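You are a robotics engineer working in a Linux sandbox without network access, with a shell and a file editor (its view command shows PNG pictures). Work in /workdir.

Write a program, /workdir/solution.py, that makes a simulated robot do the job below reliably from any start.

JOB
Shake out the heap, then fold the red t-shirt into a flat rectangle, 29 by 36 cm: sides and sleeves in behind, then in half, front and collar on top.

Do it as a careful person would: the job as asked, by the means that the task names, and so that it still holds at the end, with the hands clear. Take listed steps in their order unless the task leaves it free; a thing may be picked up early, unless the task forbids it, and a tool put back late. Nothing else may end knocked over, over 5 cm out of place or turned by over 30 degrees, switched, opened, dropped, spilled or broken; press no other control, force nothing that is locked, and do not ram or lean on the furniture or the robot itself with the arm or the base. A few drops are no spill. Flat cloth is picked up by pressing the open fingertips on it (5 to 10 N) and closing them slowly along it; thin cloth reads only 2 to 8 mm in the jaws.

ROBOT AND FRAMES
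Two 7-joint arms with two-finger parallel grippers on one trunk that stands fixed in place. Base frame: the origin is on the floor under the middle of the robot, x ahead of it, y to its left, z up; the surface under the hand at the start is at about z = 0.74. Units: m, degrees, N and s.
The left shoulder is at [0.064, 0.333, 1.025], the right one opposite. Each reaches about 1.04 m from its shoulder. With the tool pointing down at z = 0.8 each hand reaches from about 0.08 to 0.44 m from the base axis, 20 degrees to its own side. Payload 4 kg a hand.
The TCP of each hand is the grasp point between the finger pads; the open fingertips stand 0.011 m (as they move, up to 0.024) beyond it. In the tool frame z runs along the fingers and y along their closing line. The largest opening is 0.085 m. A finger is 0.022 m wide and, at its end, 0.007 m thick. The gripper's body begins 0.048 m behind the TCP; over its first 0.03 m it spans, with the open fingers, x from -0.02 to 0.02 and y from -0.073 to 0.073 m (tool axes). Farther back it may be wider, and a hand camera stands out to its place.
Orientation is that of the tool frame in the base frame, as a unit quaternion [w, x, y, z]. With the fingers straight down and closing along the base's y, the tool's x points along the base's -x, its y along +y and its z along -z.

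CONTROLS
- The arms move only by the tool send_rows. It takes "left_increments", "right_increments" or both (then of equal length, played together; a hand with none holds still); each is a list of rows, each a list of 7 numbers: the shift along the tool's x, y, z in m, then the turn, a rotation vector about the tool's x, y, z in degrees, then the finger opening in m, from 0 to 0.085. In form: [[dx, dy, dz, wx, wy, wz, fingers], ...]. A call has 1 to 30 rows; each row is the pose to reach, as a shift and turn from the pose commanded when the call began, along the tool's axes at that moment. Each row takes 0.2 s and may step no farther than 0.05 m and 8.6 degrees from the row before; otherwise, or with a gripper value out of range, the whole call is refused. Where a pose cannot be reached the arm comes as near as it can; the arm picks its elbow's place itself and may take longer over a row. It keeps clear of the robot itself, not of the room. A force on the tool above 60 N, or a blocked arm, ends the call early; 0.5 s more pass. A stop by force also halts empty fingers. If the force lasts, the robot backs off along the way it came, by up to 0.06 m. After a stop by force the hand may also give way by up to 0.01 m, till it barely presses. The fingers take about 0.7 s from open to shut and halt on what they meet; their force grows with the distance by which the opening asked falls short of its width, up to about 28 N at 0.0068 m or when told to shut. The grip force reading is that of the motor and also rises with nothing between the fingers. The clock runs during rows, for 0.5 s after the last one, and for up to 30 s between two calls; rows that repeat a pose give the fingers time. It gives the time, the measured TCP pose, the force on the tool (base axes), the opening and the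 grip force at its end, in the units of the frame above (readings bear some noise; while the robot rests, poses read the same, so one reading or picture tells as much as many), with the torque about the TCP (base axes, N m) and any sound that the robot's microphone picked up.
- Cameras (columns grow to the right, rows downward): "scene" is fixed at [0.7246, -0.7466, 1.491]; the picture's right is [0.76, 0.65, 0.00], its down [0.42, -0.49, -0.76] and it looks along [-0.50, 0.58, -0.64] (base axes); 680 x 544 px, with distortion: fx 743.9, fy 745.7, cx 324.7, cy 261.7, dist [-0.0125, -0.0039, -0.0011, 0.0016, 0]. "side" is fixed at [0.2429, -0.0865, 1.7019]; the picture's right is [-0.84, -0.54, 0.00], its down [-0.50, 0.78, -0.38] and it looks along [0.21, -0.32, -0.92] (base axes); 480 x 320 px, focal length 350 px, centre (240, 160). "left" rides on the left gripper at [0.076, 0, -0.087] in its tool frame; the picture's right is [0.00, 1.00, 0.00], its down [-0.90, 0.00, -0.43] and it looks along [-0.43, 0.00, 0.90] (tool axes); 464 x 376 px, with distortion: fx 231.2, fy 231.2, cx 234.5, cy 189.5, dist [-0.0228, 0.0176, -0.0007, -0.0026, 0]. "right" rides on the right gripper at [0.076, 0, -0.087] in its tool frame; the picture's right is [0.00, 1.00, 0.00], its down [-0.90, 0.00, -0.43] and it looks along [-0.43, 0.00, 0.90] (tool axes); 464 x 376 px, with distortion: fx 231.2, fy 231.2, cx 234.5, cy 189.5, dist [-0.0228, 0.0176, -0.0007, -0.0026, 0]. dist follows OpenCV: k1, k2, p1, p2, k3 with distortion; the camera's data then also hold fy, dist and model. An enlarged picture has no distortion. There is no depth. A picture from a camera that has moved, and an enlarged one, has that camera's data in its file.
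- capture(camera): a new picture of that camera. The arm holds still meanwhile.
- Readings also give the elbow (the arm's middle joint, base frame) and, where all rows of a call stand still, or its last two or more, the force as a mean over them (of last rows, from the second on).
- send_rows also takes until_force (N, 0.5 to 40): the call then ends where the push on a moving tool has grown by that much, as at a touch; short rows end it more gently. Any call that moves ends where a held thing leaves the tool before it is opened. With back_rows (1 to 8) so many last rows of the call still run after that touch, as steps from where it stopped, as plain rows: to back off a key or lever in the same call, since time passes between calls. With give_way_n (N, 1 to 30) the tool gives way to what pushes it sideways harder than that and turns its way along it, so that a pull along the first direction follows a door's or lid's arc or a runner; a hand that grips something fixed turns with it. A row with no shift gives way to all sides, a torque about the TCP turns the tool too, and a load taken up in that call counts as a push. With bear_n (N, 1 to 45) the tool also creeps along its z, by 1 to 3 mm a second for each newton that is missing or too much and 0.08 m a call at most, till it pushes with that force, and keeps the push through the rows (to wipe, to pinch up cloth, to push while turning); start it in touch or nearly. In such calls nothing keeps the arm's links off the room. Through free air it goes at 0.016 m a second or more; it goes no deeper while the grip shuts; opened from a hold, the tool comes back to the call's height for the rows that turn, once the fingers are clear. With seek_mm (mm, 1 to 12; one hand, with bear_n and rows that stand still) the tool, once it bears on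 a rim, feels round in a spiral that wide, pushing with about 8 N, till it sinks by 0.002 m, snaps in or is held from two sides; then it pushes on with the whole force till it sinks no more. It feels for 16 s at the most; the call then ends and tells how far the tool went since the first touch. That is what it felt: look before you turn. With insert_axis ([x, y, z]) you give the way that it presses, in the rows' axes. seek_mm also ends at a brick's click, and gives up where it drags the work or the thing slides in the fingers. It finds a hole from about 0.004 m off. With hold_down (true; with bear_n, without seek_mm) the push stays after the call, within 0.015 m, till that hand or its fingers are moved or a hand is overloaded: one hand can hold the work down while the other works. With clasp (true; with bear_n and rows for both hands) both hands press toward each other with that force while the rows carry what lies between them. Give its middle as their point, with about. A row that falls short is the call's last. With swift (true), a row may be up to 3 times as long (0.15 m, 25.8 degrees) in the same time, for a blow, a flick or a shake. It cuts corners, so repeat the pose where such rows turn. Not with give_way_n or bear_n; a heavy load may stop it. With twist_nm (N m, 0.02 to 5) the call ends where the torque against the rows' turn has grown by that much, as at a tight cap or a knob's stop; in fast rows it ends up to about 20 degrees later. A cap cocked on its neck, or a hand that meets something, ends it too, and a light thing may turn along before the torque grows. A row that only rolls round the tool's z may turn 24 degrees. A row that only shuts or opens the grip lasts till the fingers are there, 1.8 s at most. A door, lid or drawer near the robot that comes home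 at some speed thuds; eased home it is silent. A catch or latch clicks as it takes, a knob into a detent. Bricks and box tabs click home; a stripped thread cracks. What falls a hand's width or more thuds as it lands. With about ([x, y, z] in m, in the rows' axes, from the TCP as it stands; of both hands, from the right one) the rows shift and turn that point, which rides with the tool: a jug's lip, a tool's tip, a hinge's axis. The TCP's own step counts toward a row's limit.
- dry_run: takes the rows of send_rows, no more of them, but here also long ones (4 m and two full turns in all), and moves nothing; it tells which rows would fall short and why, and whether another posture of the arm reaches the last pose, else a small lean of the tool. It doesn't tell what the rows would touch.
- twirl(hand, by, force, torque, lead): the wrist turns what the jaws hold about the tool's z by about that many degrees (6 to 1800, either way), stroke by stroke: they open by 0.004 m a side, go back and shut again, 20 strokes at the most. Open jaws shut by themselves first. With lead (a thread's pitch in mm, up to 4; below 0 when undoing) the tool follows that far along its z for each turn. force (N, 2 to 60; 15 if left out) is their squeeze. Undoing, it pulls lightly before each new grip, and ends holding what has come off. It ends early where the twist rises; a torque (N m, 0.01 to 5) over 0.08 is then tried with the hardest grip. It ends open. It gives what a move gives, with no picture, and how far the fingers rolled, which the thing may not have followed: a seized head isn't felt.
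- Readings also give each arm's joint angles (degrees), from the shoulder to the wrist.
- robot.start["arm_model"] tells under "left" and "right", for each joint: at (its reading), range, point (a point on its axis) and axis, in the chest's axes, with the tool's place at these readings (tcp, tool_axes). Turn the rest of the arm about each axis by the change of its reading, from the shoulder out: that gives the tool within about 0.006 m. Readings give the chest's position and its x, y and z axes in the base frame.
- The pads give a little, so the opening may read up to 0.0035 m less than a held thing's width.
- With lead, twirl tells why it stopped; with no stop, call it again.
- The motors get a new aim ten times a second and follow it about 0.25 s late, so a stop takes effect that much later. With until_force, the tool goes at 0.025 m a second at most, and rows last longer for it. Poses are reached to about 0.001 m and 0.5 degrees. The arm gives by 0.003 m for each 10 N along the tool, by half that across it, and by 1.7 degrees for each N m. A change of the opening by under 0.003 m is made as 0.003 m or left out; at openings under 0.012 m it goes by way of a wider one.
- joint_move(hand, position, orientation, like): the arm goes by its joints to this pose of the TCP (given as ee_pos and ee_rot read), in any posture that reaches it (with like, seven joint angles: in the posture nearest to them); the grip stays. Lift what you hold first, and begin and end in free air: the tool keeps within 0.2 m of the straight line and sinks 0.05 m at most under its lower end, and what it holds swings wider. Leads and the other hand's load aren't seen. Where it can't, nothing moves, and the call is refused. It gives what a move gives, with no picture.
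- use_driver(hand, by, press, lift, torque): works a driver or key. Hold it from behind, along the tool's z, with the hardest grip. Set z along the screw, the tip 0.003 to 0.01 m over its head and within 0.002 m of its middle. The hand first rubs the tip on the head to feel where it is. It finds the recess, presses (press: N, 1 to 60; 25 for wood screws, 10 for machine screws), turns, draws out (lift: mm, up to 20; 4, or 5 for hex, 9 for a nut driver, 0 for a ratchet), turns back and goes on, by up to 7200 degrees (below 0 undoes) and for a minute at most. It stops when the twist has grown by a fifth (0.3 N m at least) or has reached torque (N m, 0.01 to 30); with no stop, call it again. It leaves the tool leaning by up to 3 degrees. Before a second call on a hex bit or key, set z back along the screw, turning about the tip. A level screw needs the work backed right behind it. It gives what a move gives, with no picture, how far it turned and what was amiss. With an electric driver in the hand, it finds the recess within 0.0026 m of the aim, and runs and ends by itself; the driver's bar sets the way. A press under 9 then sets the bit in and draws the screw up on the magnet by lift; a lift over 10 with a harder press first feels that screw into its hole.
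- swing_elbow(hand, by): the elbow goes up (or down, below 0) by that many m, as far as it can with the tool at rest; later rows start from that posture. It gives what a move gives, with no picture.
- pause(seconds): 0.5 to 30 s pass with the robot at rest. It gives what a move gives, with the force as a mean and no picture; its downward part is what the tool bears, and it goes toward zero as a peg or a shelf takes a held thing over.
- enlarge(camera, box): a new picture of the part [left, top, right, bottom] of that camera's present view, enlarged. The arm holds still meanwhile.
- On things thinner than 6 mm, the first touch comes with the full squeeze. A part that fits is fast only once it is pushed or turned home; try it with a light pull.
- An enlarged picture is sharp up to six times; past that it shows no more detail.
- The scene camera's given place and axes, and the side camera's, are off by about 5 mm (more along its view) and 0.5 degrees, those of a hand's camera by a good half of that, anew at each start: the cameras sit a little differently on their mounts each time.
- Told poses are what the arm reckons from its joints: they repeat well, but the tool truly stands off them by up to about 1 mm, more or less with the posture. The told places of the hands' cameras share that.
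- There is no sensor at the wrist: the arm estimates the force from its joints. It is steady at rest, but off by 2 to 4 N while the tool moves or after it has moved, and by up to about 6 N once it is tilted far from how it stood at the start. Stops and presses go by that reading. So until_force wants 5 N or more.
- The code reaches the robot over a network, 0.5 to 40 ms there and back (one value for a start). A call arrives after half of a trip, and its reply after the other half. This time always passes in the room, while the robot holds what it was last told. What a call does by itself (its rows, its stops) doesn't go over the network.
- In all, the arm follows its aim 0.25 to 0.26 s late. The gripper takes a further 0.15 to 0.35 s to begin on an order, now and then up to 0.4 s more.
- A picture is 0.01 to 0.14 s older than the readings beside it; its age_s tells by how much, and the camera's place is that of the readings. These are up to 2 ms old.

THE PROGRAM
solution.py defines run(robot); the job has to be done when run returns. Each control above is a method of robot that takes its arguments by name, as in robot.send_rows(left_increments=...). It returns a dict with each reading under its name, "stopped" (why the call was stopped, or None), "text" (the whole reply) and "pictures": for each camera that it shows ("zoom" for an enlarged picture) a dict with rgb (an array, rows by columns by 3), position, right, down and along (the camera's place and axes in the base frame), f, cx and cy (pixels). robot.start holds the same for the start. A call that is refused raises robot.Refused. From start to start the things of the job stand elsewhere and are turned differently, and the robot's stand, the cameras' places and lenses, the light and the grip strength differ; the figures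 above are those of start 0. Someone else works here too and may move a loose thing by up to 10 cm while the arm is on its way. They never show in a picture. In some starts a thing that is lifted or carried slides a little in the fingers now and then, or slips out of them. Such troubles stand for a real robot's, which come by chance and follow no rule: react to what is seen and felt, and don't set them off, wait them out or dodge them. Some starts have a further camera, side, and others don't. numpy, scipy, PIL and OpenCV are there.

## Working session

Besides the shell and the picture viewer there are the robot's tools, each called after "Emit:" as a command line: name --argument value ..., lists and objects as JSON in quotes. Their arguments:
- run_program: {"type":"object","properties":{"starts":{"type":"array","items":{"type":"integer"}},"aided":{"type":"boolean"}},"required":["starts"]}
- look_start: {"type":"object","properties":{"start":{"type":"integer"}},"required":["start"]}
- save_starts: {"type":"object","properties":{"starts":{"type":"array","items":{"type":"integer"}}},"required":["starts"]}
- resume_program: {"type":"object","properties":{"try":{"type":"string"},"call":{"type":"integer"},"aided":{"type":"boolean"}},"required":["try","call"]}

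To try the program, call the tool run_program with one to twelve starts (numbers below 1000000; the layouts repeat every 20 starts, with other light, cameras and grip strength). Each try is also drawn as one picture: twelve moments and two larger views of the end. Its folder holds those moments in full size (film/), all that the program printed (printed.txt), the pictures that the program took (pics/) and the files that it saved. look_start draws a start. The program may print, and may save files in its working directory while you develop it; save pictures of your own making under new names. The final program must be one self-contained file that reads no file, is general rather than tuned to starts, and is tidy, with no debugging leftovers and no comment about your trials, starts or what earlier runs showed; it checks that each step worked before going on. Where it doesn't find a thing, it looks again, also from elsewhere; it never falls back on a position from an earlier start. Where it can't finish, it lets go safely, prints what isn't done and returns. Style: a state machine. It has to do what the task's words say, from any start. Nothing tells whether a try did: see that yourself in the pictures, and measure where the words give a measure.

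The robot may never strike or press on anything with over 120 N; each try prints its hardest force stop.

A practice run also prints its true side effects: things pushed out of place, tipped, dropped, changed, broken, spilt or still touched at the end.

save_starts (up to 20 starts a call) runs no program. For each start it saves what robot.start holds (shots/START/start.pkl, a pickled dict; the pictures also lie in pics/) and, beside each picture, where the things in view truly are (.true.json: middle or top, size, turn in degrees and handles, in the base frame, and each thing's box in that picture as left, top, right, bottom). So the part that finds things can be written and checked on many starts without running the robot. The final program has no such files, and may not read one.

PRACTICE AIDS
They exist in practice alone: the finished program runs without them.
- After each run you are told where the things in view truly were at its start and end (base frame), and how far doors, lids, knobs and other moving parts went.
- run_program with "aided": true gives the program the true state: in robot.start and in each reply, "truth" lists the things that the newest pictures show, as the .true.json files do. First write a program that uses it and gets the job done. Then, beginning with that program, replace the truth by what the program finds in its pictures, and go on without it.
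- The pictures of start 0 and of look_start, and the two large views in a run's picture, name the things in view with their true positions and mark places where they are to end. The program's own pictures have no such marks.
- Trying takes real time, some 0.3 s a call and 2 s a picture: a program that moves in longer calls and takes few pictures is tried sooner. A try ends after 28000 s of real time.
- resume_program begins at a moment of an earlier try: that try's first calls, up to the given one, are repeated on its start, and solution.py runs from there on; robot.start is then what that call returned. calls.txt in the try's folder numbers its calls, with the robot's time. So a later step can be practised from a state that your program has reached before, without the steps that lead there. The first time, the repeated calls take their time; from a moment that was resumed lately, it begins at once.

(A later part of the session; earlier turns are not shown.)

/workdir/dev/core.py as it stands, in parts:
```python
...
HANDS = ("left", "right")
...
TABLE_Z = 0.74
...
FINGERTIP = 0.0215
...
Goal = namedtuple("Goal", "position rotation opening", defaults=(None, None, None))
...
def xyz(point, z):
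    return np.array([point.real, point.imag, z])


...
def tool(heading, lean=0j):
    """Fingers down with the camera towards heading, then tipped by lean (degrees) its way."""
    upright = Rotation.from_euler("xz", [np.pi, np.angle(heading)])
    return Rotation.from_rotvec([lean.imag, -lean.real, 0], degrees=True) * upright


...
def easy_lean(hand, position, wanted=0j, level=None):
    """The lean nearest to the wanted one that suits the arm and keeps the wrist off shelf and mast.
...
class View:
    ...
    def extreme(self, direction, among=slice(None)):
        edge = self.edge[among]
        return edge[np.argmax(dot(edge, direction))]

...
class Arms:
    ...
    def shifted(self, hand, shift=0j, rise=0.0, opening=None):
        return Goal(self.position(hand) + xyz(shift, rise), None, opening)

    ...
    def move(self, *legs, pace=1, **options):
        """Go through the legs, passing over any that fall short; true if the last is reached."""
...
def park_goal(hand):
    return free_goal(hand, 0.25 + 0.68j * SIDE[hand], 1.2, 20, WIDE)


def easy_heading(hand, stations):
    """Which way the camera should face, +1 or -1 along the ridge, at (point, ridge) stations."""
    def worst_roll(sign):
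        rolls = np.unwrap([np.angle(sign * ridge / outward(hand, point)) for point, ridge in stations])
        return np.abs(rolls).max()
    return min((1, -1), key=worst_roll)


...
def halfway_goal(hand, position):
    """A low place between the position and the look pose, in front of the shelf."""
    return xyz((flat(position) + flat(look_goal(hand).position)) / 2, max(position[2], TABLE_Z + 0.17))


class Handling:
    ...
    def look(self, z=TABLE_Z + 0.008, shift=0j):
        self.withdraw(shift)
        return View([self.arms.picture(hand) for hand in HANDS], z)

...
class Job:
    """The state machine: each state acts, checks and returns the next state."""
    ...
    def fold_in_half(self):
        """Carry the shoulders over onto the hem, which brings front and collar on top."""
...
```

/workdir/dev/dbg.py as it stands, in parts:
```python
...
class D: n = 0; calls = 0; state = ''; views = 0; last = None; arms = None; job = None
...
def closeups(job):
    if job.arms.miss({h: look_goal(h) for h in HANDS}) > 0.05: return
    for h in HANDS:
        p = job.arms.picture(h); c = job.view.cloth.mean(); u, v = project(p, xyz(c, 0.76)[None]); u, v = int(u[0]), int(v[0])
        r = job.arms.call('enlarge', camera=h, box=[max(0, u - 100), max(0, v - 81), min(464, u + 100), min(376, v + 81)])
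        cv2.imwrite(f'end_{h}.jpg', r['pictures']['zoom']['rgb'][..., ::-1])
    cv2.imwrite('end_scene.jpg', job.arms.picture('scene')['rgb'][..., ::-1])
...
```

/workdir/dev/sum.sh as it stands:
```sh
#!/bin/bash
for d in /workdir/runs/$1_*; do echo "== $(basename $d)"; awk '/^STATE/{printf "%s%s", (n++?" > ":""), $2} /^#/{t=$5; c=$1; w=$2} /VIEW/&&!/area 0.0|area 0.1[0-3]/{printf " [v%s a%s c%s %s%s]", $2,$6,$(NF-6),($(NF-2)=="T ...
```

Emit:
run_program --starts '[80,81,82,83,84,85,86,87,88,89,90,91]' --aided true

```text
start 80: the program ran to its end; ended at 239 s after 93 calls; force stops 0; side effects: none; picture: runs/019_start80/film.png
truly, at the start (base frame, m): red work t-shirt middle [0.445, -0.25, 0.782], its own corners (two of the hem, then the upper outer ends) [[0.333, -0.259, 0.743], [0.462, -0.227, 0.741], [0.352, -0.374, 0.741], [0.373, -0.188, 0.741]], the middle of its top edge [0.57, -0.281, 0.743], 13% lying open
truly, at the end (base frame, m): red work t-shirt middle [0.612, -0.167, 0.752], its own corners (two of the hem, then the upper outer ends) [[0.66, -0.32, 0.756], [0.589, -0.293, 0.757], [0.63, -0.221, 0.751], [0.552, -0.21, 0.754]], the middle of its top edge [0.635, -0.35, 0.742], 28% lying open

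start 81: the program ran to its end; ended at 347 s after 137 calls; force stops 0; side effects: none; picture: runs/019_start81/film.png
truly, at the start (base frame, m): red work t-shirt middle [0.454, -0.166, 0.79], its own corners (two of the hem, then the upper outer ends) [[0.363, -0.124, 0.742], [0.395, -0.145, 0.742], [0.36, -0.253, 0.76], [0.372, -0.211, 0.743]], the middle of its top edge [0.511, -0.164, 0.829], 11% lying open
truly, at the end (base frame, m): red work t-shirt middle [0.616, -0.18, 0.753], its own corners (two of the hem, then the upper outer ends) [[0.676, -0.323, 0.746], [0.55, -0.289, 0.751], [0.646, -0.207, 0.745], [0.567, -0.249, 0.755]], the middle of its top edge [0.634, -0.369, 0.743], 30% lying open

start 82: the program ran to its end; ended at 339 s after 137 calls; force stops 0; side effects: none; picture: runs/019_start82/film.png
truly, at the start (base frame, m): red work t-shirt middle [0.445, -0.15, 0.782], its own corners (two of the hem, then the upper outer ends) [[0.333, -0.159, 0.743], [0.462, -0.127, 0.741], [0.352, -0.273, 0.741], [0.373, -0.088, 0.741]], the middle of its top edge [0.571, -0.181, 0.743], 13% lying open
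truly, at the end (base frame, m): red work t-shirt middle [0.611, -0.197, 0.752], its own corners (two of the hem, then the upper outer ends) [[0.659, -0.32, 0.747], [0.541, -0.307, 0.751], [0.654, -0.234, 0.746], [0.559, -0.273, 0.758]], the middle of its top edge [0.605, -0.388, 0.742], 29% lying open

start 83: the program ran to its end; ended at 241 s after 93 calls; force stops 0; side effects: none; picture: runs/019_start83/film.png
truly, at the start (base frame, m): red work t-shirt middle [0.454, -0.166, 0.79], its own corners (two of the hem, then the upper outer ends) [[0.363, -0.124, 0.742], [0.395, -0.145, 0.742], [0.36, -0.253, 0.76], [0.372, -0.211, 0.743]], the middle of its top edge [0.511, -0.164, 0.829], 11% lying open
truly, at the end (base frame, m): red work t-shirt middle [0.604, -0.18, 0.751], its own corners (two of the hem, then the upper outer ends) [[0.664, -0.325, 0.742], [0.536, -0.302, 0.749], [0.627, -0.189, 0.745], [0.542, -0.242, 0.755]], the middle of its top edge [0.594, -0.363, 0.742], 30% lying open

start 84: the program ran to its end; ended at 524 s after 194 calls; force stops 0; side effects: none; picture: runs/019_start84/film.png
truly, at the start (base frame, m): red work t-shirt middle [0.465, -0.189, 0.782], its own corners (two of the hem, then the upper outer ends) [[0.577, -0.18, 0.743], [0.448, -0.212, 0.741], [0.558, -0.066, 0.741], [0.537, -0.252, 0.741]], the middle of its top edge [0.34, -0.158, 0.743], 13% lying open
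truly, at the end (base frame, m): red work t-shirt middle [0.66, 0.021, 0.746], its own corners (two of the hem, then the upper outer ends) [[0.854, -0.273, 0.756], [0.481, -0.331, 0.742], [0.318, 0.184, 0.748], [0.9, 0.123, 0.746]], the middle of its top edge [0.678, 0.176, 0.746], 77% lying open

start 85: the program ran to its end; ended at 286 s after 114 calls; force stops 0; side effects: none; picture: runs/019_start85/film.png
truly, at the start (base frame, m): red work t-shirt middle [0.456, -0.173, 0.79], its own corners (two of the hem, then the upper outer ends) [[0.547, -0.215, 0.742], [0.515, -0.195, 0.742], [0.55, -0.086, 0.76], [0.538, -0.129, 0.743]], the middle of its top edge [0.399, -0.175, 0.829], 12% lying open
truly, at the end (base frame, m): red work t-shirt middle [0.602, -0.183, 0.751], its own corners (two of the hem, then the upper outer ends) [[0.68, -0.336, 0.745], [0.532, -0.321, 0.751], [0.631, -0.22, 0.745], [0.551, -0.238, 0.758]], the middle of its top edge [0.603, -0.36, 0.742], 30% lying open

start 86: the program ran to its end; ended at 230 s after 92 calls; force stops 0; side effects: none; picture: runs/019_start86/film.png
truly, at the start (base frame, m): red work t-shirt middle [0.445, -0.15, 0.782], its own corners (two of the hem, then the upper outer ends) [[0.333, -0.159, 0.743], [0.462, -0.127, 0.741], [0.352, -0.273, 0.741], [0.373, -0.088, 0.741]], the middle of its top edge [0.571, -0.181, 0.743], 13% lying open
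truly, at the end (base frame, m): red work t-shirt middle [0.603, -0.182, 0.751], its own corners (two of the hem, then the upper outer ends) [[0.681, -0.331, 0.749], [0.543, -0.321, 0.748], [0.669, -0.228, 0.748], [0.555, -0.235, 0.752]], the middle of its top edge [0.618, -0.366, 0.742], 29% lying open

start 87: the program ran to its end; ended at 296 s after 117 calls; force stops 0; side effects: none; picture: runs/019_start87/film.png
truly, at the start (base frame, m): red work t-shirt middle [0.445, -0.15, 0.782], its own corners (two of the hem, then the upper outer ends) [[0.333, -0.159, 0.743], [0.462, -0.127, 0.741], [0.352, -0.273, 0.741], [0.373, -0.088, 0.741]], the middle of its top edge [0.571, -0.181, 0.743], 13% lying open
truly, at the end (base frame, m): red work t-shirt middle [0.597, -0.19, 0.752], its own corners (two of the hem, then the upper outer ends) [[0.648, -0.318, 0.746], [0.506, -0.314, 0.75], [0.632, -0.217, 0.745], [0.549, -0.27, 0.755]], the middle of its top edge [0.6, -0.371, 0.742], 29% lying open

start 88: the program ran to its end; ended at 251 s after 93 calls; force stops 0; side effects: none; picture: runs/019_start88/film.png
truly, at the start (base frame, m): red work t-shirt middle [0.445, -0.15, 0.782], its own corners (two of the hem, then the upper outer ends) [[0.333, -0.159, 0.743], [0.462, -0.127, 0.741], [0.352, -0.273, 0.741], [0.373, -0.088, 0.741]], the middle of its top edge [0.571, -0.181, 0.743], 13% lying open
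truly, at the end (base frame, m): red work t-shirt middle [0.61, -0.197, 0.752], its own corners (two of the hem, then the upper outer ends) [[0.644, -0.324, 0.746], [0.536, -0.317, 0.746], [0.624, -0.246, 0.745], [0.552, -0.264, 0.751]], the middle of its top edge [0.621, -0.391, 0.742], 29% lying open

start 89: the program ran to its end; ended at 434 s after 170 calls; force stops 0; side effects: none; picture: runs/019_start89/film.png
truly, at the start (base frame, m): red work t-shirt middle [0.445, -0.15, 0.782], its own corners (two of the hem, then the upper outer ends) [[0.333, -0.159, 0.743], [0.462, -0.127, 0.741], [0.352, -0.274, 0.741], [0.373, -0.088, 0.741]], the middle of its top edge [0.57, -0.181, 0.743], 13% lying open
truly, at the end (base frame, m): red work t-shirt middle [0.612, -0.178, 0.752], its own corners (two of the hem, then the upper outer ends) [[0.662, -0.327, 0.747], [0.555, -0.309, 0.749], [0.65, -0.205, 0.747], [0.547, -0.228, 0.759]], the middle of its top edge [0.607, -0.358, 0.742], 28% lying open

start 90: the program ran to its end; ended at 279 s after 112 calls; force stops 0; side effects: none; picture: runs/019_start90/film.png
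truly, at the start (base frame, m): red work t-shirt middle [0.465, -0.19, 0.782], its own corners (two of the hem, then the upper outer ends) [[0.577, -0.181, 0.743], [0.448, -0.213, 0.741], [0.558, -0.066, 0.741], [0.537, -0.252, 0.741]], the middle of its top edge [0.34, -0.159, 0.743], 13% lying open
truly, at the end (base frame, m): red work t-shirt middle [0.615, -0.191, 0.753], its own corners (two of the hem, then the upper outer ends) [[0.678, -0.318, 0.747], [0.531, -0.303, 0.751], [0.619, -0.206, 0.752], [0.563, -0.247, 0.758]], the middle of its top edge [0.599, -0.376, 0.742], 30% lying open

start 91: the program ran to its end; ended at 328 s after 132 calls; force stops 0; side effects: none; picture: runs/019_start91/film.png
truly, at the start (base frame, m): red work t-shirt middle [0.465, -0.189, 0.782], its own corners (two of the hem, then the upper outer ends) [[0.577, -0.18, 0.743], [0.448, -0.212, 0.741], [0.558, -0.066, 0.741], [0.537, -0.252, 0.741]], the middle of its top edge [0.34, -0.158, 0.743], 13% lying open
truly, at the end (base frame, m): red work t-shirt middle [0.611, -0.192, 0.753], its own corners (two of the hem, then the upper outer ends) [[0.669, -0.32, 0.747], [0.56, -0.281, 0.752], [0.635, -0.232, 0.745], [0.557, -0.26, 0.764]], the middle of its top edge [0.599, -0.377, 0.742], 29% lying open
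```

```bash
cd /workdir; bash dev/sum.sh 019; for d in runs/019_*; do echo $(basename $d) $(grep -A2 'STATE inspect' $d/log.txt | grep -o 'top 0.*' ) $(grep -h -A12 'STATE inspect' $d/log.txt | grep VIEW | sed 's/.*area/area/; s/collar.*//') $(grep TRUTH $d/log.txt | tail -1 | grep -o 'top .*') ; done; cat dev/close.py; cat dev/tops.py
```

```text
== 019_start80
begin > sv > pick_up > rope > rope > tips > sv [v4 a0.227 c0.21 ] > shoulders > side [v5 a0.278 c1.16 FH] > check_spread [v6 a0.318 c0.31 FH] > fold_first_side > fold_second_side [v7 a0.264 c0.53 H] > fold_in_half [v8 a0.181 c1.04 ] > inspect t238.5
== 019_start81
begin > sv > pick_up > rope > rope > rope > tips > sv [v5 a0.163 c1.26 ] > pick_up > rope > rope > rope > tips > sv [v9 a0.186 c0.42 ] > shoulders > side [v10 a0.271 c1.22 ] > check_spread [v11 a0.288 c0.59 FH] > fold_first_side > fold_second_side [v12 a0.261 c0.57 H] > fold_in_half [v13 a0.183 c1.19 ] > inspect t346.4
== 019_start82
begin > sv > pick_up > rope > rope > tips > sv [v4 a0.190 c0.65 ] > shoulders > side [v5 a0.177 c0.97 F] > sv [v6 a0.177 c0.96 F] > pick_up > rope > rope > tips > sv [v9 a0.217 c0.29 ] > shoulders > side [v10 a0.277 c1.04 FH] > check_spread [v11 a0.307 c0.38 FH] > fold_first_side > fold_second_side [v12 a0.263 c0.53 H] > fold_in_half [v13 a0.182 c1.13 ] > inspect t338.7
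== 019_start83
begin > sv > pick_up > rope > rope > tips > sv [v4 a0.203 c0.38 ] > shoulders > side [v5 a0.282 c1.15 FH] > check_spread [v6 a0.297 c0.42 FH] > fold_first_side > fold_second_side [v7 a0.263 c0.53 H] > fold_in_half [v8 a0.183 c1.02 ] > inspect t241.3
== 019_start84
begin > sv > pick_up > rope > rope > tips > sv [v4 a0.153 c0.90 F] > pick_up > rope > rope > rope > tips > sv [v8 a0.202 c0.30 ] > shoulders > side [v9 a0.302 c1.13 FH] > check_spread [v10 a0.316 c0.38 FH] > fold_first_side > fold_second_side [v11 a0.271 c0.58 H] > fold_in_half [v12 a0.182 c1.16 ] > fold_in_half [v13 a0.181 c1.20 ] > fold_in_half [v14 a0.180 c1.19 ] > start_afresh > sv [v15 a0.182 c1.19 ] > pick_up > rope [v16 a0.140 c1.17 ] > rope > rope > tips > sv [v19 a0.214 c0.37 F] > shoulders > side [v20 a0.263 c0.96 ] t524.1
== 019_start85
begin > sv > pick_up > rope > rope > rope > tips > sv [v5 a0.193 c0.56 F] > shoulders > side [v6 a0.283 c1.14 H] > check_spread [v7 a0.300 c0.35 H] > turn_by_seam > check_spread [v8 a0.300 c0.33 FH] > fold_first_side > fold_second_side [v9 a0.269 c0.58 H] > fold_in_half [v10 a0.187 c1.07 ] > inspect t285.7
== 019_start86
begin > sv > pick_up > rope > rope [v3 a0.146 c1.08 ] > tips > sv [v4 a0.222 c0.75 ] > shoulders > side [v5 a0.278 c1.14 F] > check_spread [v6 a0.286 c0.39 FH] > fold_first_side > fold_second_side [v7 a0.269 c0.53 H] > fold_in_half [v8 a0.184 c1.15 ] > inspect t229.7
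== 019_start87
begin > sv > pick_up > rope > rope > tips > sv [v4 a0.214 c0.23 ] > shoulders > side [v5 a0.284 c1.06 F] > check_spread [v6 a0.302 c1.02 F] > turn_by_cuff > check_spread [v7 a0.307 c0.68 H] > turn_by_seam > check_spread [v8 a0.279 c0.42 FH] > fold_first_side > fold_second_side [v9 a0.254 c0.51 H] > fold_in_half [v10 a0.178 c1.19 ] > inspect t295.9
== 019_start88
begin > sv > pick_up > rope > rope [v3 a0.152 c0.97 F] > tips > sv [v4 a0.217 c0.72 ] > shoulders > side [v5 a0.284 c1.01 F] > check_spread [v6 a0.280 c0.80 FH] > fold_first_side > fold_second_side [v7 a0.258 c0.63 H] > fold_in_half [v8 a0.185 c1.27 ] > inspect t250.8
== 019_start89
begin > sv > pick_up > rope > rope > rope > rope > tips > sv [v6 a0.196 c1.08 ] > pick_up > rope > tips > sv [v8 a0.229 c0.34 F] > shoulders > side [v9 a0.282 c0.97 ] > sv [v10 a0.291 c1.08 ] > pick_up > rope > tips > sv [v12 a0.236 c0.32 ] > shoulders > side [v13 a0.301 c1.02 FH] > check_spread [v14 a0.319 c0.35 FH] > fold_first_side > fold_second_side [v15 a0.270 c0.47 H] > fold_in_half [v16 a0.181 c1.14 ] > inspect t433.3
== 019_start90
begin > sv > pick_up > rope > rope > rope > tips > sv [v5 a0.212 c0.45 F] > shoulders > side [v6 a0.276 c1.17 ] > check_spread [v7 a0.279 c0.80 H] > turn_by_seam > check_spread [v8 a0.295 c0.50 FH] > fold_first_side > fold_second_side [v9 a0.254 c0.59 H] > fold_in_half [v10 a0.181 c1.01 ] > inspect t278.7
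== 019_start91
begin > sv > pick_up > rope > rope > tips > sv [v4 a0.218 c0.34 F] > shoulders > side [v5 a0.271 c0.90 ] > check_spread [v6 a0.277 c1.18 H] > turn_by_cuff > check_spread [v7 a0.306 c0.81 FH] > fold_first_side > fold_second_side [v8 a0.237 c0.48 H] > sv [v9 a0.237 c0.47 H] > turn_by_seam > check_spread [v10 a0.295 c0.47 FH] > fold_first_side > fold_second_side [v11 a0.259 c0.62 H] > fold_in_half [v12 a0.174 c1.19 ] > inspect t327.7
019_start80 area 0.094 rect [0.284 0.352] fill 0.94 top 0.781
019_start81 area 0.099 rect [0.3 0.363] fill 0.91 top 0.801
019_start82 area 0.096 rect [0.29 0.36] fill 0.92 top 0.787
019_start83 area 0.096 rect [0.289 0.36 ] fill 0.92 top 0.785
019_start84 top 0.78
019_start85 area 0.097 rect [0.296 0.348] fill 0.94 top 0.786
019_start86 area 0.097 rect [0.294 0.357] fill 0.92 top 0.779
019_start87 area 0.099 rect [0.297 0.356] fill 0.94 top 0.78
019_start88 area 0.098 rect [0.292 0.358] fill 0.93 top 0.794
019_start89 area 0.094 rect [0.287 0.361] fill 0.91 top 0.787
019_start90 area 0.098 rect [0.301 0.352] fill 0.92 top 0.788
019_start91 area 0.095 rect [0.283 0.358] fill 0.94 top 0.79
import sys,glob,cv2,numpy as np
rows=[]
for d in sum([sorted(glob.glob(f'/workdir/runs/{p}*')) for p in sys.argv[1:]],[]):
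    fs=glob.glob(d+'/top_*inspect.jpg')
    if not fs or not glob.glob(d+'/end_left.jpg'): continue
    im=cv2.imread(sorted(fs)[-1]); f=im.astype(int); red=(f[...,2]-2*f[...,1]+f[...,0])>0.14*(f.sum(2)+25); ys,xs=np.nonzero(red); cy,cx=int(np.median(ys)),int(np.median(xs))
    a=cv2.resize(cv2.getRectSubPix(im,(240,195),(cx,cy)),(480,390),interpolation=cv2.INTER_CUBIC); cv2.putText(a,d.split('/')[-1],(3,16),0,0.6,(255,255,255),1,cv2.LINE_AA)
    rows.append(np.hstack([a]+[cv2.resize(cv2.imread(f'{d}/end_{n}.jpg'),(480,390),interpolation=cv2.INTER_AREA) for n in('left','right','scene')]))
cv2.imwrite('/workdir/view/a.jpg',np.vstack(rows))
import sys, glob, cv2, numpy as np, re
pre=sys.argv[1]; w=int(sys.argv[2]); pat=sys.argv[3] if len(sys.argv)>3 else ''; sel=sys.argv[4:] 
ds=sorted(glob.glob(f'/workdir/runs/{pre}_*'),key=lambda d:d)
if sel: ds=[d for d in ds if d.split('start')[-1] in sel]
per=2000//w; rows=[]
for d in ds:
    r=[]
    for f in sorted(glob.glob(d+'/top_*.jpg')):
        if not re.search(pat,f.split('/')[-1]): continue
        im=cv2.imread(f)[20:460,90:600]; im=cv2.resize(im,(w,int(w*440/510)),interpolation=cv2.INTER_AREA)
        cv2.putText(im,d.split('/')[-1].replace('start','')+' '+f.split('/')[-1][4:-4],(3,14),0,0.45,(255,255,255),1,cv2.LINE_AA); r.append(im)
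    if r: rows.append(r)
n=max(map(len,rows))
if 2*n<=per:
    k=per//n; rows=[r+[np.zeros_like(r[0])]*(n-len(r)) for r in rows]; rows=[sum(rows[i:i+k],[]) for i in range(0,len(rows),k)]
rows=[r[i:i+per] for r in rows for i in range(0,len(r),per)]; n=max(map(len,rows))
cv2.imwrite('/workdir/view/a.jpg',np.vstack([np.hstack(r+[np.zeros_like(r[0])]*(n-len(r))) for r in rows]))
```

```bash
cd /workdir; grep -n -A22 'STATE fold_in_half' runs/019_start84/log.txt | grep -v TRUTH | cut -c1-260 | head -48; python3 dev/close.py 019_start80 019_start81 019_start82 019_start83 019_start88
```

```text
138:STATE fold_in_half
139-#113 withdraw/se9 3.7s r5 t320.2 |l [0.362 0.14  1.38 ] F[-1,2,-1] o84.6 q[22,-2,-24,51,17,105,-29] |r [ 0.36 -0.18  1.38] F[2,1,1] o85.0 q[-26,-9,-46,54,0,102,-13]
141-   VIEW 12 call 115 area 0.182 rect [0.284 0.688] fill 0.93 collar 1.16 up -1 face False hem False
142-   STRIP wav 1.8 len 0.688 widths [0.266 0.266 0.269 0.268 0.275 0.28  0.281 0.279 0.276]
143-#116 pinch/se13 5.3s r11 t325.5 |l [0.724 0.328 0.774] F[-1,1,-1] o44.9 q[-6,56,-6,71,-2,41,33] |r [0.5   0.327 0.769] F[0,1,2] o45.2 q[51,76,-43,38,63,63,-59]
144-#117 pinch/se4 2.3s r19 t327.8 |l [0.727 0.326 0.768] F[-4,1,6] o0.0 q[-6,57,-6,70,-2,41,32] |r [0.504 0.328 0.769] F[1,-1,7] o4.7 q[51,77,-42,37,63,63,-58]
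145-#118 release/se1 2.3s r19 t330.1 |l [0.727 0.326 0.769] F[0,3,-2] o34.7 q[-6,57,-6,70,-2,42,32] |r [0.504 0.327 0.77 ] F[1,1,1] o34.7 q[51,76,-42,37,63,63,-58]
146-#119 release/se4 1.3s r11 t331.4 |l [0.726 0.327 0.823] F[-2,3,-2] o34.7 q[-6,52,-6,69,-2,47,32] |r [0.502 0.328 0.823] F[2,1,1] o34.7 q[52,73,-43,34,60,68,-54]
147:STATE fold_in_half
148-#120 withdraw/se10 4.5s r9 t335.9 |l [0.362 0.14  1.38 ] F[0,2,-2] o85.0 q[22,-2,-24,51,18,105,-30] |r [ 0.362 -0.183  1.378] F[1,0,1] o85.0 q[-25,-9,-44,55,0,102,-12]
150-   VIEW 13 call 122 area 0.181 rect [0.284 0.687] fill 0.92 collar 1.20 up -1 face False hem False
151-   STRIP wav 1.9 len 0.684 widths [0.265 0.265 0.266 0.266 0.268 0.277 0.277 0.275 0.274]
152-#123 pinch/se13 5.2s r15 t341.1 |l [0.726 0.334 0.769] F[0,1,0] o45.2 q[-7,57,-6,70,-2,42,34] |r [0.502 0.332 0.768] F[2,1,3] o45.6 q[52,77,-42,35,62,64,-57]
153-#124 pinch/se4 2.5s r24 t343.6 |l [0.728 0.33  0.768] F[-2,-1,6] o0.0 q[-6,57,-6,70,-2,42,34] |r [0.506 0.332 0.77 ] F[2,-1,8] o4.7 q[52,77,-42,35,62,63,-58]
154-#125 release/se1 2.3s r24 t345.9 |l [0.728 0.329 0.769] F[0,2,-1] o34.7 q[-6,57,-6,70,-2,42,34] |r [0.506 0.332 0.77 ] F[1,0,2] o34.7 q[52,77,-42,35,62,64,-58]
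155-#126 release/se4 1.4s r12 t347.3 |l [0.728 0.332 0.822] F[-1,3,-2] o34.7 q[-6,53,-6,67,-2,48,33] |r [0.504 0.333 0.824] F[1,1,1] o34.7 q[52,74,-43,31,59,69,-53]
156:STATE fold_in_half
157-#127 withdraw/se11 4.5s r4 t351.8 |l [0.361 0.14  1.38 ] F[-1,3,-1] o85.0 q[22,-2,-24,51,18,105,-30] |r [ 0.36 -0.18  1.38] F[1,2,1] o85.0 q[-24,-8,-45,54,1,102,-13]
159-   VIEW 14 call 129 area 0.180 rect [0.284 0.685] fill 0.93 collar 1.19 up -2 face False hem False
160-   STRIP wav 1.8 len 0.684 widths [0.267 0.265 0.266 0.266 0.267 0.277 0.277 0.275 0.274]
161-#130 pinch/se14 4.7s r7 t356.5 |l [0.732 0.343 0.771] F[-2,4,-1] o45.2 q[-7,57,-6,69,-3,42,35] |r [0.507 0.34  0.768] F[2,0,3] o45.2 q[53,78,-41,34,65,63,-60]
162-#131 pinch/se4 3.4s r31 t359.9 |l [0.734 0.34  0.768] F[-3,0,6] o0.0 q[-7,58,-6,68,-3,42,35] |r [0.513 0.34  0.769] F[2,-1,8] o4.7 q[54,78,-41,33,64,63,-59]
163-#132 release/se1 2.2s r24 t362.1 |l [0.733 0.339 0.769] F[-1,1,-2] o34.7 q[-7,57,-6,68,-3,42,35] |r [0.514 0.339 0.771] F[1,1,1] o34.7 q[53,78,-40,33,64,63,-59]
164-#133 release/se4 1.3s r10 t363.4 |l [0.734 0.342 0.823] F[-1,2,-2] o34.7 q[-7,54,-6,66,-3,50,35] |r [0.509 0.341 0.822] F[0,1,0] o34.7 q[54,74,-41,30,61,68,-56]
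165-STATE start_afresh
166-STATE survey
167-#134 withdraw/se11 3.7s r3 t367.1 |l [0.36  0.142 1.38 ] F[-1,3,-3] o84.6 q[21,-2,-24,52,17,105,-29] |r [ 0.363 -0.182  1.378] F[2,1,1] o85.0 q[-20,-8,-42,55,2,102,-14]
169-   VIEW 15 call 136 area 0.182 rect [0.286 0.687] fill 0.92 collar 1.19 up -2 face False hem False
170-STATE pick_up
171-#137 pinch/se10 3.0s r5 t370.1 |l [0.25  0.68  1.202] F[-1,1,-2] o84.6 q[-4,-6,50,85,8,79,-7] |r [ 0.474 -0.263  0.772] F[0,1,2] o45.2 q[-6,41,-22,111,26,33,9]
172-#138 pinch/se4 2.9s r21 t373.0 |r [ 0.477 -0.263  0.768] F[0,0,7] o3.9 q[-5,42,-21,111,27,32,9]
173-STATE shake_out
174-#139 shake_and_trail/se12 2.9s r26 t375.9 |l [0.251 0.68  1.2  ] F[-1,3,-2] o84.6 q[-4,-6,50,86,8,78,-7] |r [0.454 0.16  1.639] F[3,0,-1] o3.9 q[30,15,-41,36,30,45,-12]
175-#140 shake/se6 3.4s r23 t379.3 |r [0.454 0.161 1.637] F[4,0,-2] o3.9 q[37,12,-25,38,17,42,-7]
176-#141 shake_and_trail/se16 4.5s r33 t383.8 |l [0.33 0.13 1.3 ] F[-1,3,-1] o84.6 q[19,-13,-20,77,6,87,-20] |r [ 0.467 -0.598  0.801] F[1,0,0] o3.5 q[-17,43,26,97,-25,46,22]
178-   VIEW 16 call 142 area 0.140 rect [0.262 0.715] fill 0.75 collar 1.17 up 163 face False hem False
```

View /workdir/view/a.jpg

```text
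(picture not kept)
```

```bash
cd /workdir; python3 - <<'E'
import cv2,numpy as np,glob
fs=['runs/019_start84/top_12_fold_in_half.jpg','runs/019_start84/top_13_fold_in_half.jpg','runs/019_start84/top_14_fold_in_half.jpg']+[sorted(glob.glob(f'runs/019_start{n}/top_*fold_in_half.jpg'))[-1] for n in (80,81,82,83,85,86,87,88,89)]
ims=[]
for f in fs:
    im=cv2.imread(f)[130:330,130:290]; im=cv2.resize(im,None,fx=2,fy=2,interpolation=cv2.INTER_CUBIC); cv2.putText(im,f[9:23],(3,14),0,0.5,(255,255,255),1); ims.append(im)
cv2.imwrite('view/a.jpg',np.vstack([np.hstack(ims[:6]),np.hstack(ims[6:])]))
E
for d in runs/019_*; do echo $(basename $d) $(grep -A8 'STATE fold_in_half' $d/log.txt | grep 'pinch/se4' | tail -1 | grep -o '|[lr] \[[^]]*\]\| o[0-9.]*'); done
```

```text
019_start80 |l [0.708 0.332 0.768] o2.5 |r [0.49 0.314 0.77 ] o3.5
019_start81 |l [0.722 0.324 0.769] o2.8 |r [0.5 0.313 0.769] o3.2
019_start82 |l [0.72 0.318 0.768] o3.6 |r [0.498 0.314 0.769] o4.0
019_start83 |l [0.734 0.322 0.769] o2.7 |r [0.515 0.323 0.77 ] o3.5
019_start84 |l [0.734 0.34 0.768] o0.0 |r [0.513 0.34 0.769] o4.7
019_start85 |l [0.728 0.316 0.769] o2.4 |r [0.508 0.319 0.769] o2.0
019_start86 |l [0.694 0.319 0.767] o2.3 |r [0.472 0.31 0.77 ] o3.0
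019_start87 |l [0.716 0.312 0.769] o3.6 |r [0.496 0.312 0.77 ] o3.2
019_start88 |l [0.711 0.322 0.767] o3.2 |r [0.496 0.307 0.768] o3.2
019_start89 |l [0.73 0.32 0.769] o2.0 |r [0.511 0.322 0.77 ] o3.2
019_start90 |l [0.735 0.316 0.769] o3.5 |r [0.517 0.305 0.77 ] o4.9
019_start91 |l [0.734 0.312 0.769] o4.0 |r [0.516 0.318 0.769] o3.2
```

View /workdir/view/a.jpg

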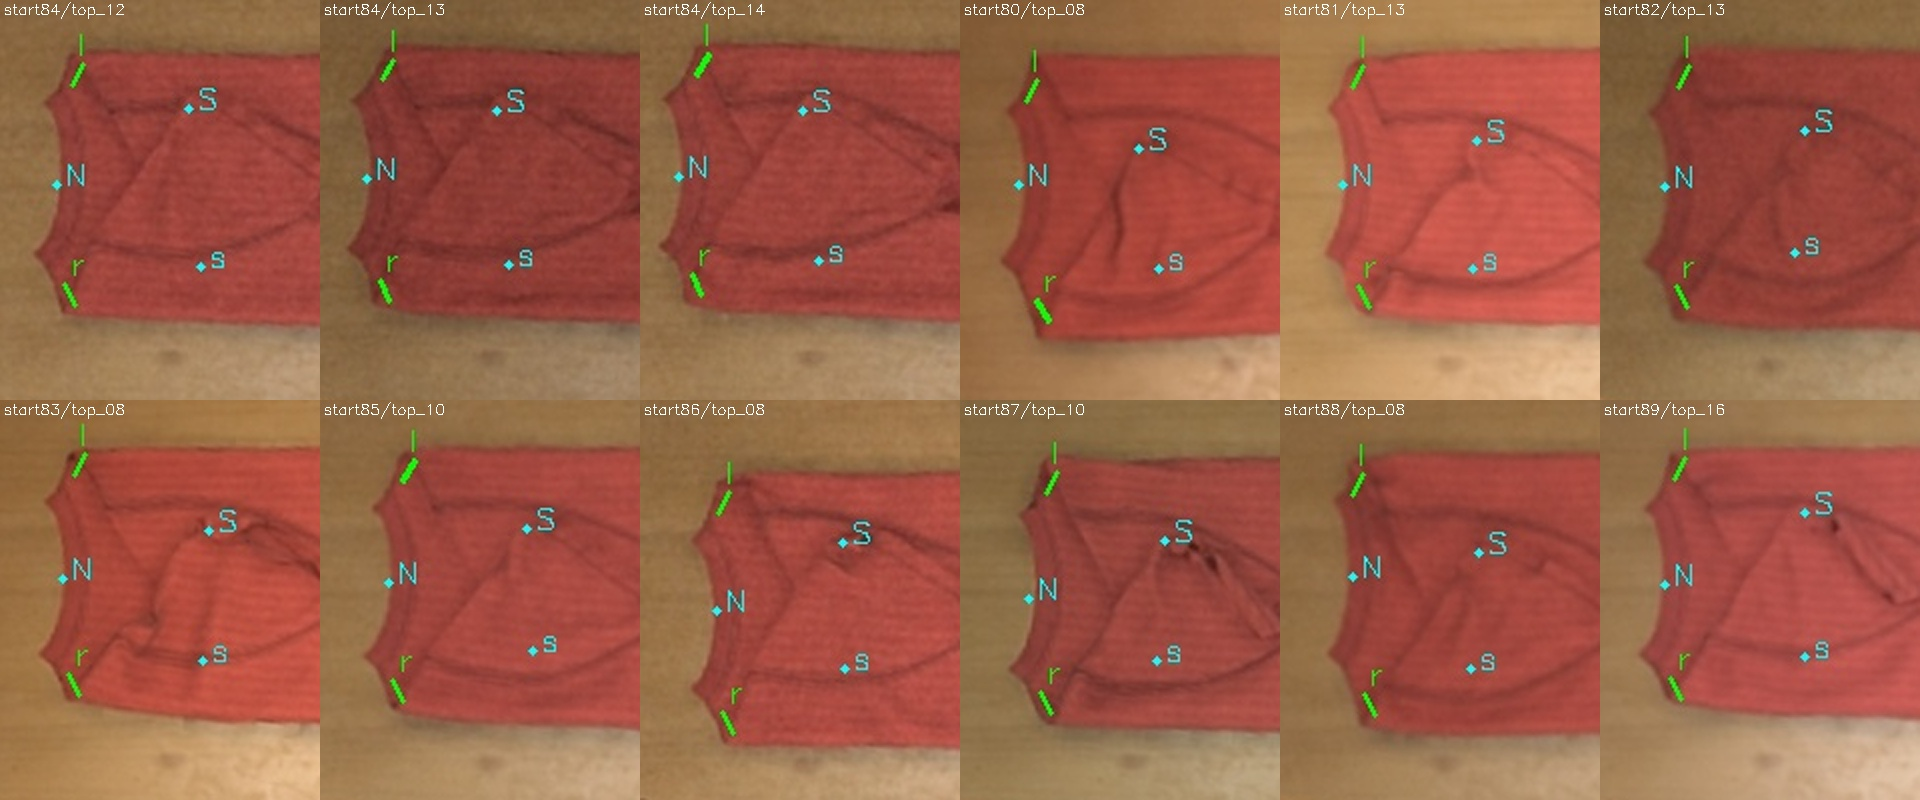

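```bash
cd /workdir; python3 - <<'E'
import cv2,numpy as np,glob
ims=[]
for n in (85,86,87,89,90,91):
    for h in ('left','right'):
        im=cv2.imread(f'runs/019_start{n}/end_{h}.jpg'); im=cv2.resize(im,(480,390),interpolation=cv2.INTER_AREA); cv2.putText(im,f'{n} {h}',(3,14),0,0.5,(255,255,255),1); ims.append(im)
cv2.imwrite('view/a.jpg',np.vstack([np.hstack(ims[i:i+4]) for i in (0,4,8)]))
E
tail -8 runs/019_start81/calls.txt | cut -c1-150; grep -A8 'STATE fold_in_half' runs/019_start81/log.txt | cut -c1-200;  grep -A12 'STATE fold_in_half' runs/019_start81/log.txt | tail -4| cut -c1-200
```

```text
130 346.4 s joint_move
131 346.4 s capture
132 346.4 s capture
133 346.5 s capture
134 346.5 s enlarge
135 346.5 s capture
136 346.5 s enlarge
137 346.5 s capture
STATE fold_in_half
#121 withdraw/se8 3.0s r3 t318.4 |l [0.359 0.141 1.38 ] F[0,-1,-1] o85.3 q[17,-2,-28,52,17,104,-29] |r [ 0.359 -0.177  1.379] F[-1,-2,-1] o84.8 q[-30,-10,-48,55,-2,102,-12]
   TRUTH [[0.675, -0.33, 0.745], [0.548, -0.295, 0.753], [0.66, 0.204, 0.763], [0.532, 0.208, 0.746]] neck [0.617, 0.338, 0.742] open 0.53 top 0.78
   VIEW 13 call 123 area 0.183 rect [0.281 0.687] fill 0.95 collar 1.19 up 1 face False hem False
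   STRIP wav 1.1 len 0.691 widths [0.269 0.271 0.273 0.273 0.274 0.278 0.281 0.28  0.276]
#124 pinch/se12 6.5s r9 t324.9 |l [0.719 0.327 0.77 ] F[0,0,-2] o45.2 q[-7,56,-9,72,2,41,28] |r [0.496 0.312 0.768] F[0,-3,2] o45.2 q[48,71,-39,52,67,54,-67]
#125 pinch/se4 2.5s r21 t327.4 |l [0.722 0.324 0.769] F[-1,-2,7] o2.8 q[-7,56,-9,71,2,41,28] |r [0.5   0.313 0.769] F[-2,-4,7] o3.2 q[48,72,-39,52,67,54,-67]
#126 carry_over/se20 4.7s r42 t332.1 |l [ 0.728 -0.295  0.796] F[-1,-1,-1] o2.8 q[42,76,-3,32,0,30,-15] |r [ 0.51  -0.296  0.8  ] F[2,-1,1] o3.2 q[-28,52,-54,102,51,55,-22]
#127 release/se1 1.5s r14 t333.6 |l [ 0.729 -0.295  0.794] F[0,-1,-1] o34.9 q[42,77,-3,31,0,30,-15] |r [ 0.51  -0.296  0.8  ] F[0,-2,1] o35.1 q[-28,52,-54,102,51,55,-22]
#128 release/se4 1.4s r11 t335.0 |l [ 0.73  -0.366  0.852] F[1,-1,-2] o34.9 q[45,76,-2,33,0,13,-18] |r [ 0.51  -0.368  0.859] F[-1,-1,1] o35.1 q[-40,47,-59,100,46,61,-8]
STATE inspect
#129 withdraw/se11 5.2s r5 t340.2 |l [0.361 0.14  1.381] F[1,0,-1] o84.8 q[64,-3,14,52,21,106,-32] |r [ 0.362 -0.181  1.381] F[-2,-1,-1] o85.3 q[-82,7,-132,54,25,106,-29]
#130 withdraw/jo0 6.2s r5 t346.4 |r [ 0.36 -0.18  1.38] F[-1,-2,1] o85.3 q[3,-6,-29,55,9,103,-20]
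```

View /workdir/view/a.jpg

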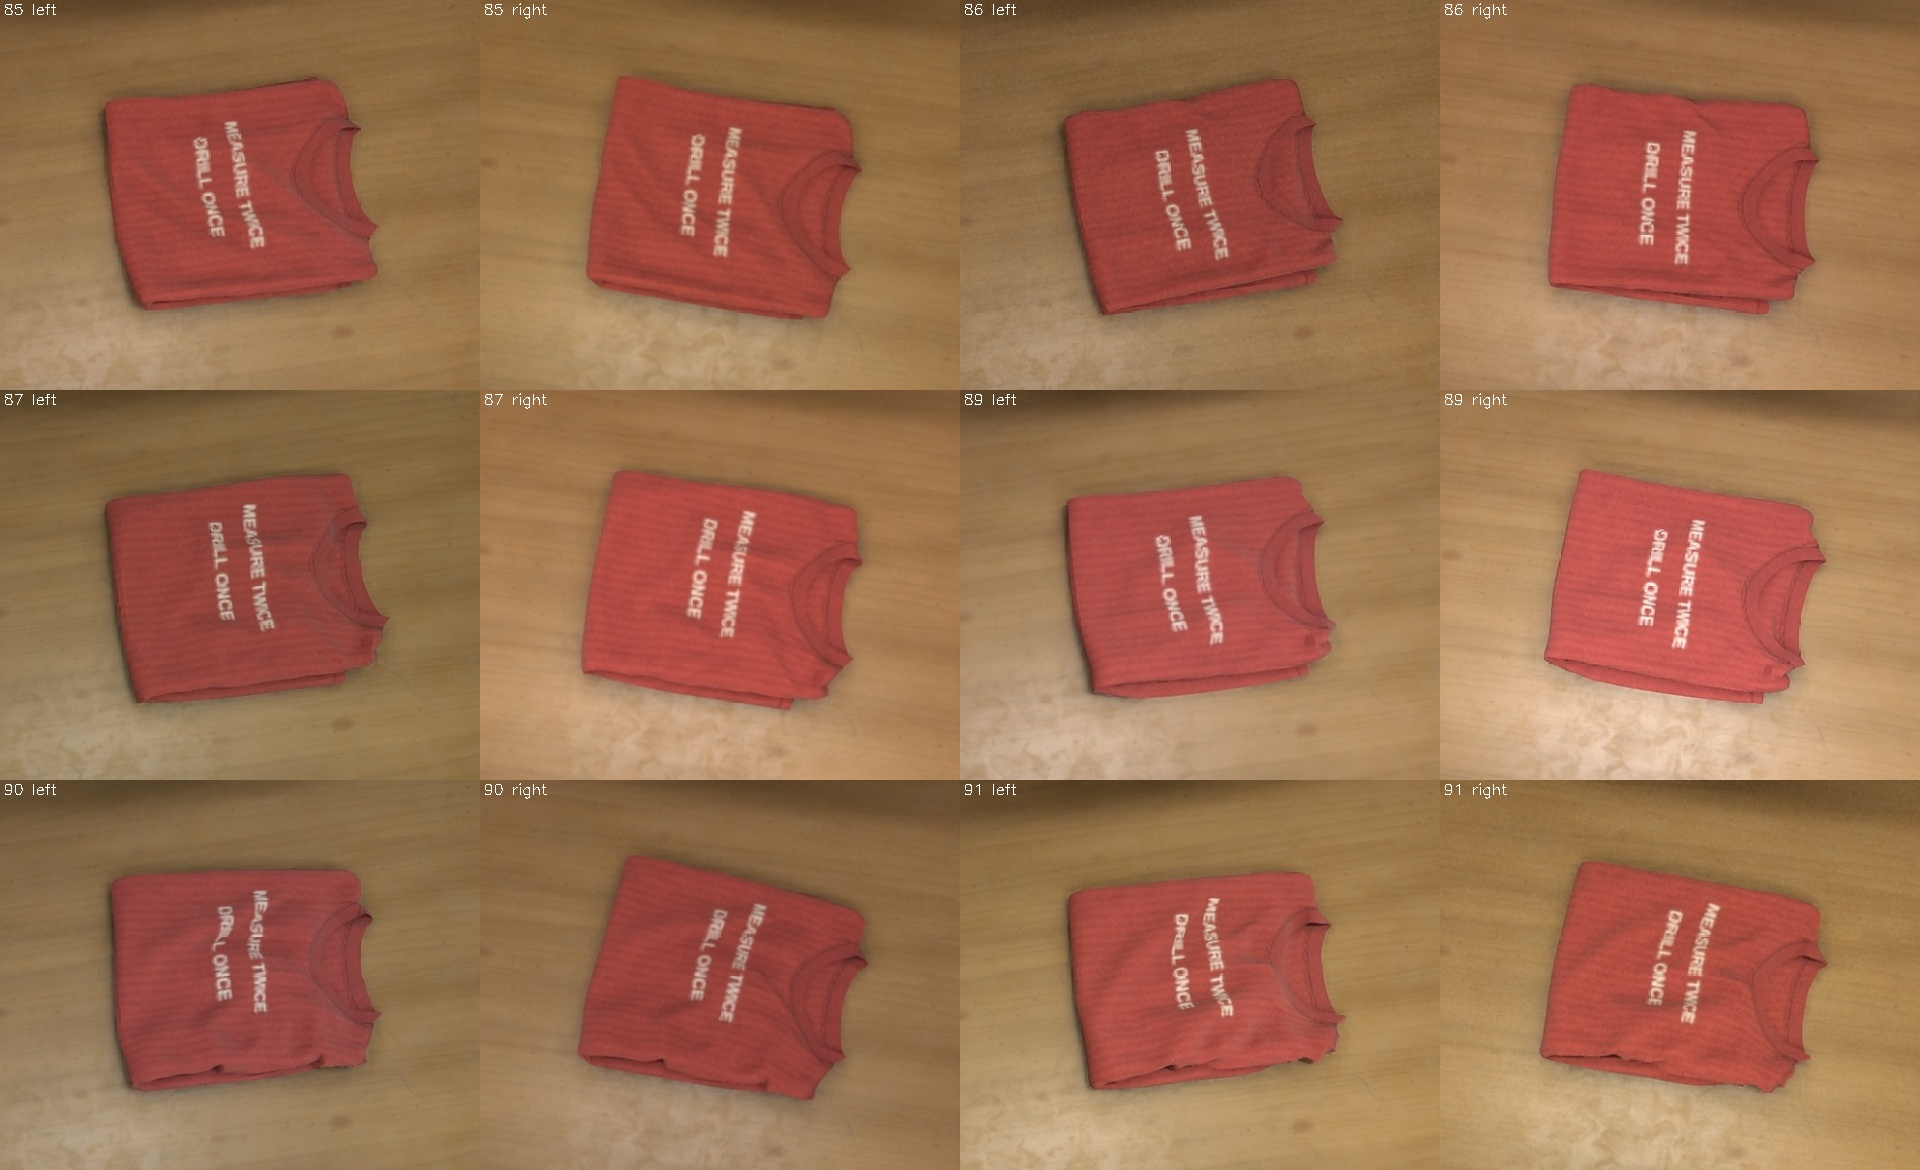

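```bash
cd /workdir/dev; cat > x2.py <<'E'
def press(job, points, heading, opening, force):
    arms, via, above, down = job.arms, {}, {}, {}
    for hand, point in points.items():
        h = heading * easy_heading(hand, [(point, heading)])
        rotation = tool(h, easy_lean(hand, xyz(point, TABLE_Z + 0.05), 0j, 1j * h))
        position = xyz(point, TABLE_Z + 0.025) - rotation.apply([0, 0, FINGERTIP])
        via[hand] = Goal(halfway_goal(hand, position), rotation, opening)
        above[hand] = Goal(position + [0, 0, 0.08], rotation, opening)
        down[hand] = Goal(position)
    for hand in HANDS:
        if hand not in points: via[hand] = above[hand] = park_goal(hand)
    arms.move(via, above, {**down, "rows": 4}, pace=2)
    arms.move({**{hand: Goal() for hand in points}, "rows": 6}, bear_n=force)
    arms.move({hand: arms.shifted(hand, rise=0.07) for hand in points})
def run(robot):
    job = Job(robot); D.arms = job.arms; D.state = 'pat'
    v = job.view = job.hands.look(TABLE_Z + 0.02)
    c = v.extreme(-1 + 1j)
    press(job, {'right': c + 0.03 - 0.03j}, 1j, 0.03, 10)
    v = job.view = job.hands.look(TABLE_Z + 0.02)
    c = v.extreme(-1 + 1j)
    press(job, {'right': c + 0.035 - 0.06j}, 1, 0.085, 15)
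    v = job.view = job.hands.look(TABLE_Z + 0.02)
    closeups(job)
E
cat core.py dbg.py x2.py > ../solution.py
```

```text
(no output)
```

Emit:
resume_program --try "019_start81" --call 130 --aided true

```text
start 81: the program ran to its end; ended at 367 s after 20 calls; force stops 0; side effects: none; picture: runs/020_start81/film.png
truly, at the start (base frame, m): red work t-shirt middle [0.454, -0.166, 0.79], its own corners (two of the hem, then the upper outer ends) [[0.363, -0.124, 0.742], [0.395, -0.145, 0.742], [0.36, -0.253, 0.76], [0.372, -0.211, 0.743]], the middle of its top edge [0.511, -0.164, 0.829], 11% lying open
truly, at the end (base frame, m): red work t-shirt middle [0.616, -0.18, 0.752], its own corners (two of the hem, then the upper outer ends) [[0.675, -0.323, 0.746], [0.55, -0.289, 0.751], [0.646, -0.207, 0.745], [0.567, -0.248, 0.755]], the middle of its top edge [0.634, -0.369, 0.743], 30% lying open
```

```bash
cd /workdir; cut -c1-220 runs/020_start81/log.txt | sed 's/TRUTH.*open/open/; s/ q\[[^]]*\]//g'; python3 - <<'E'
import cv2,numpy as np
ims=[cv2.resize(cv2.imread(f'runs/{r}_start81/end_{h}.jpg'),(480,390),interpolation=cv2.INTER_AREA) for r in ('019','020') for h in ('left','right')]
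cv2.imwrite('view/a.jpg',np.hstack(ims))
E
```

```text
#1 withdraw/se2 1.1s r1 t347.5 |l [0.361 0.14  1.38 ] F[0,-1,0] o84.8 |r [ 0.36 -0.18  1.38] F[-1,-2,0] o85.3
   open 0.3 top 0.801
   VIEW 1 call 3 area 0.099 rect [0.3   0.362] fill 0.91 collar 1.32 up -11 face True hem False
#4 press/se13 4.2s r12 t351.7 |l [0.25  0.68  1.199] F[0,-1,-1] o84.8 |r [ 0.506 -0.069  0.787] F[1,0,2] o30.0
#5 press/se6 1.7s r12 t353.4 |r [ 0.506 -0.07   0.776] F[-1,0,5] o30.0
#6 press/se2 0.9s r6 t354.3 |r [ 0.506 -0.07   0.845] F[0,0,0] o30.0
#7 withdraw/se10 3.5s r3 t357.8 |l [0.362 0.141 1.381] F[0,0,-1] o84.8 |r [ 0.362 -0.179  1.38 ] F[-1,-2,-1] o85.3
   open 0.3 top 0.788
   VIEW 2 call 9 area 0.098 rect [0.299 0.353] fill 0.93 collar 1.32 up -11 face True hem False
#10 press/se13 4.0s r10 t361.8 |l [0.249 0.68  1.201] F[0,-1,0] o84.8 |r [ 0.512 -0.101  0.787] F[0,0,3] o85.3
#11 press/se6 1.7s r12 t363.5 |r [ 0.512 -0.101  0.768] F[-1,-1,4] o85.3
#12 press/se2 1.1s r7 t364.6 |r [ 0.511 -0.101  0.838] F[1,1,2] o85.3
#13 withdraw/se10 2.6s r2 t367.2 |l [0.361 0.14  1.379] F[0,0,-1] o84.8 |r [ 0.36  -0.178  1.379] F[-1,0,0] o85.3
   open 0.3 top 0.782
   VIEW 3 call 15 area 0.099 rect [0.3   0.364] fill 0.91 collar 1.30 up -11 face True hem False
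```

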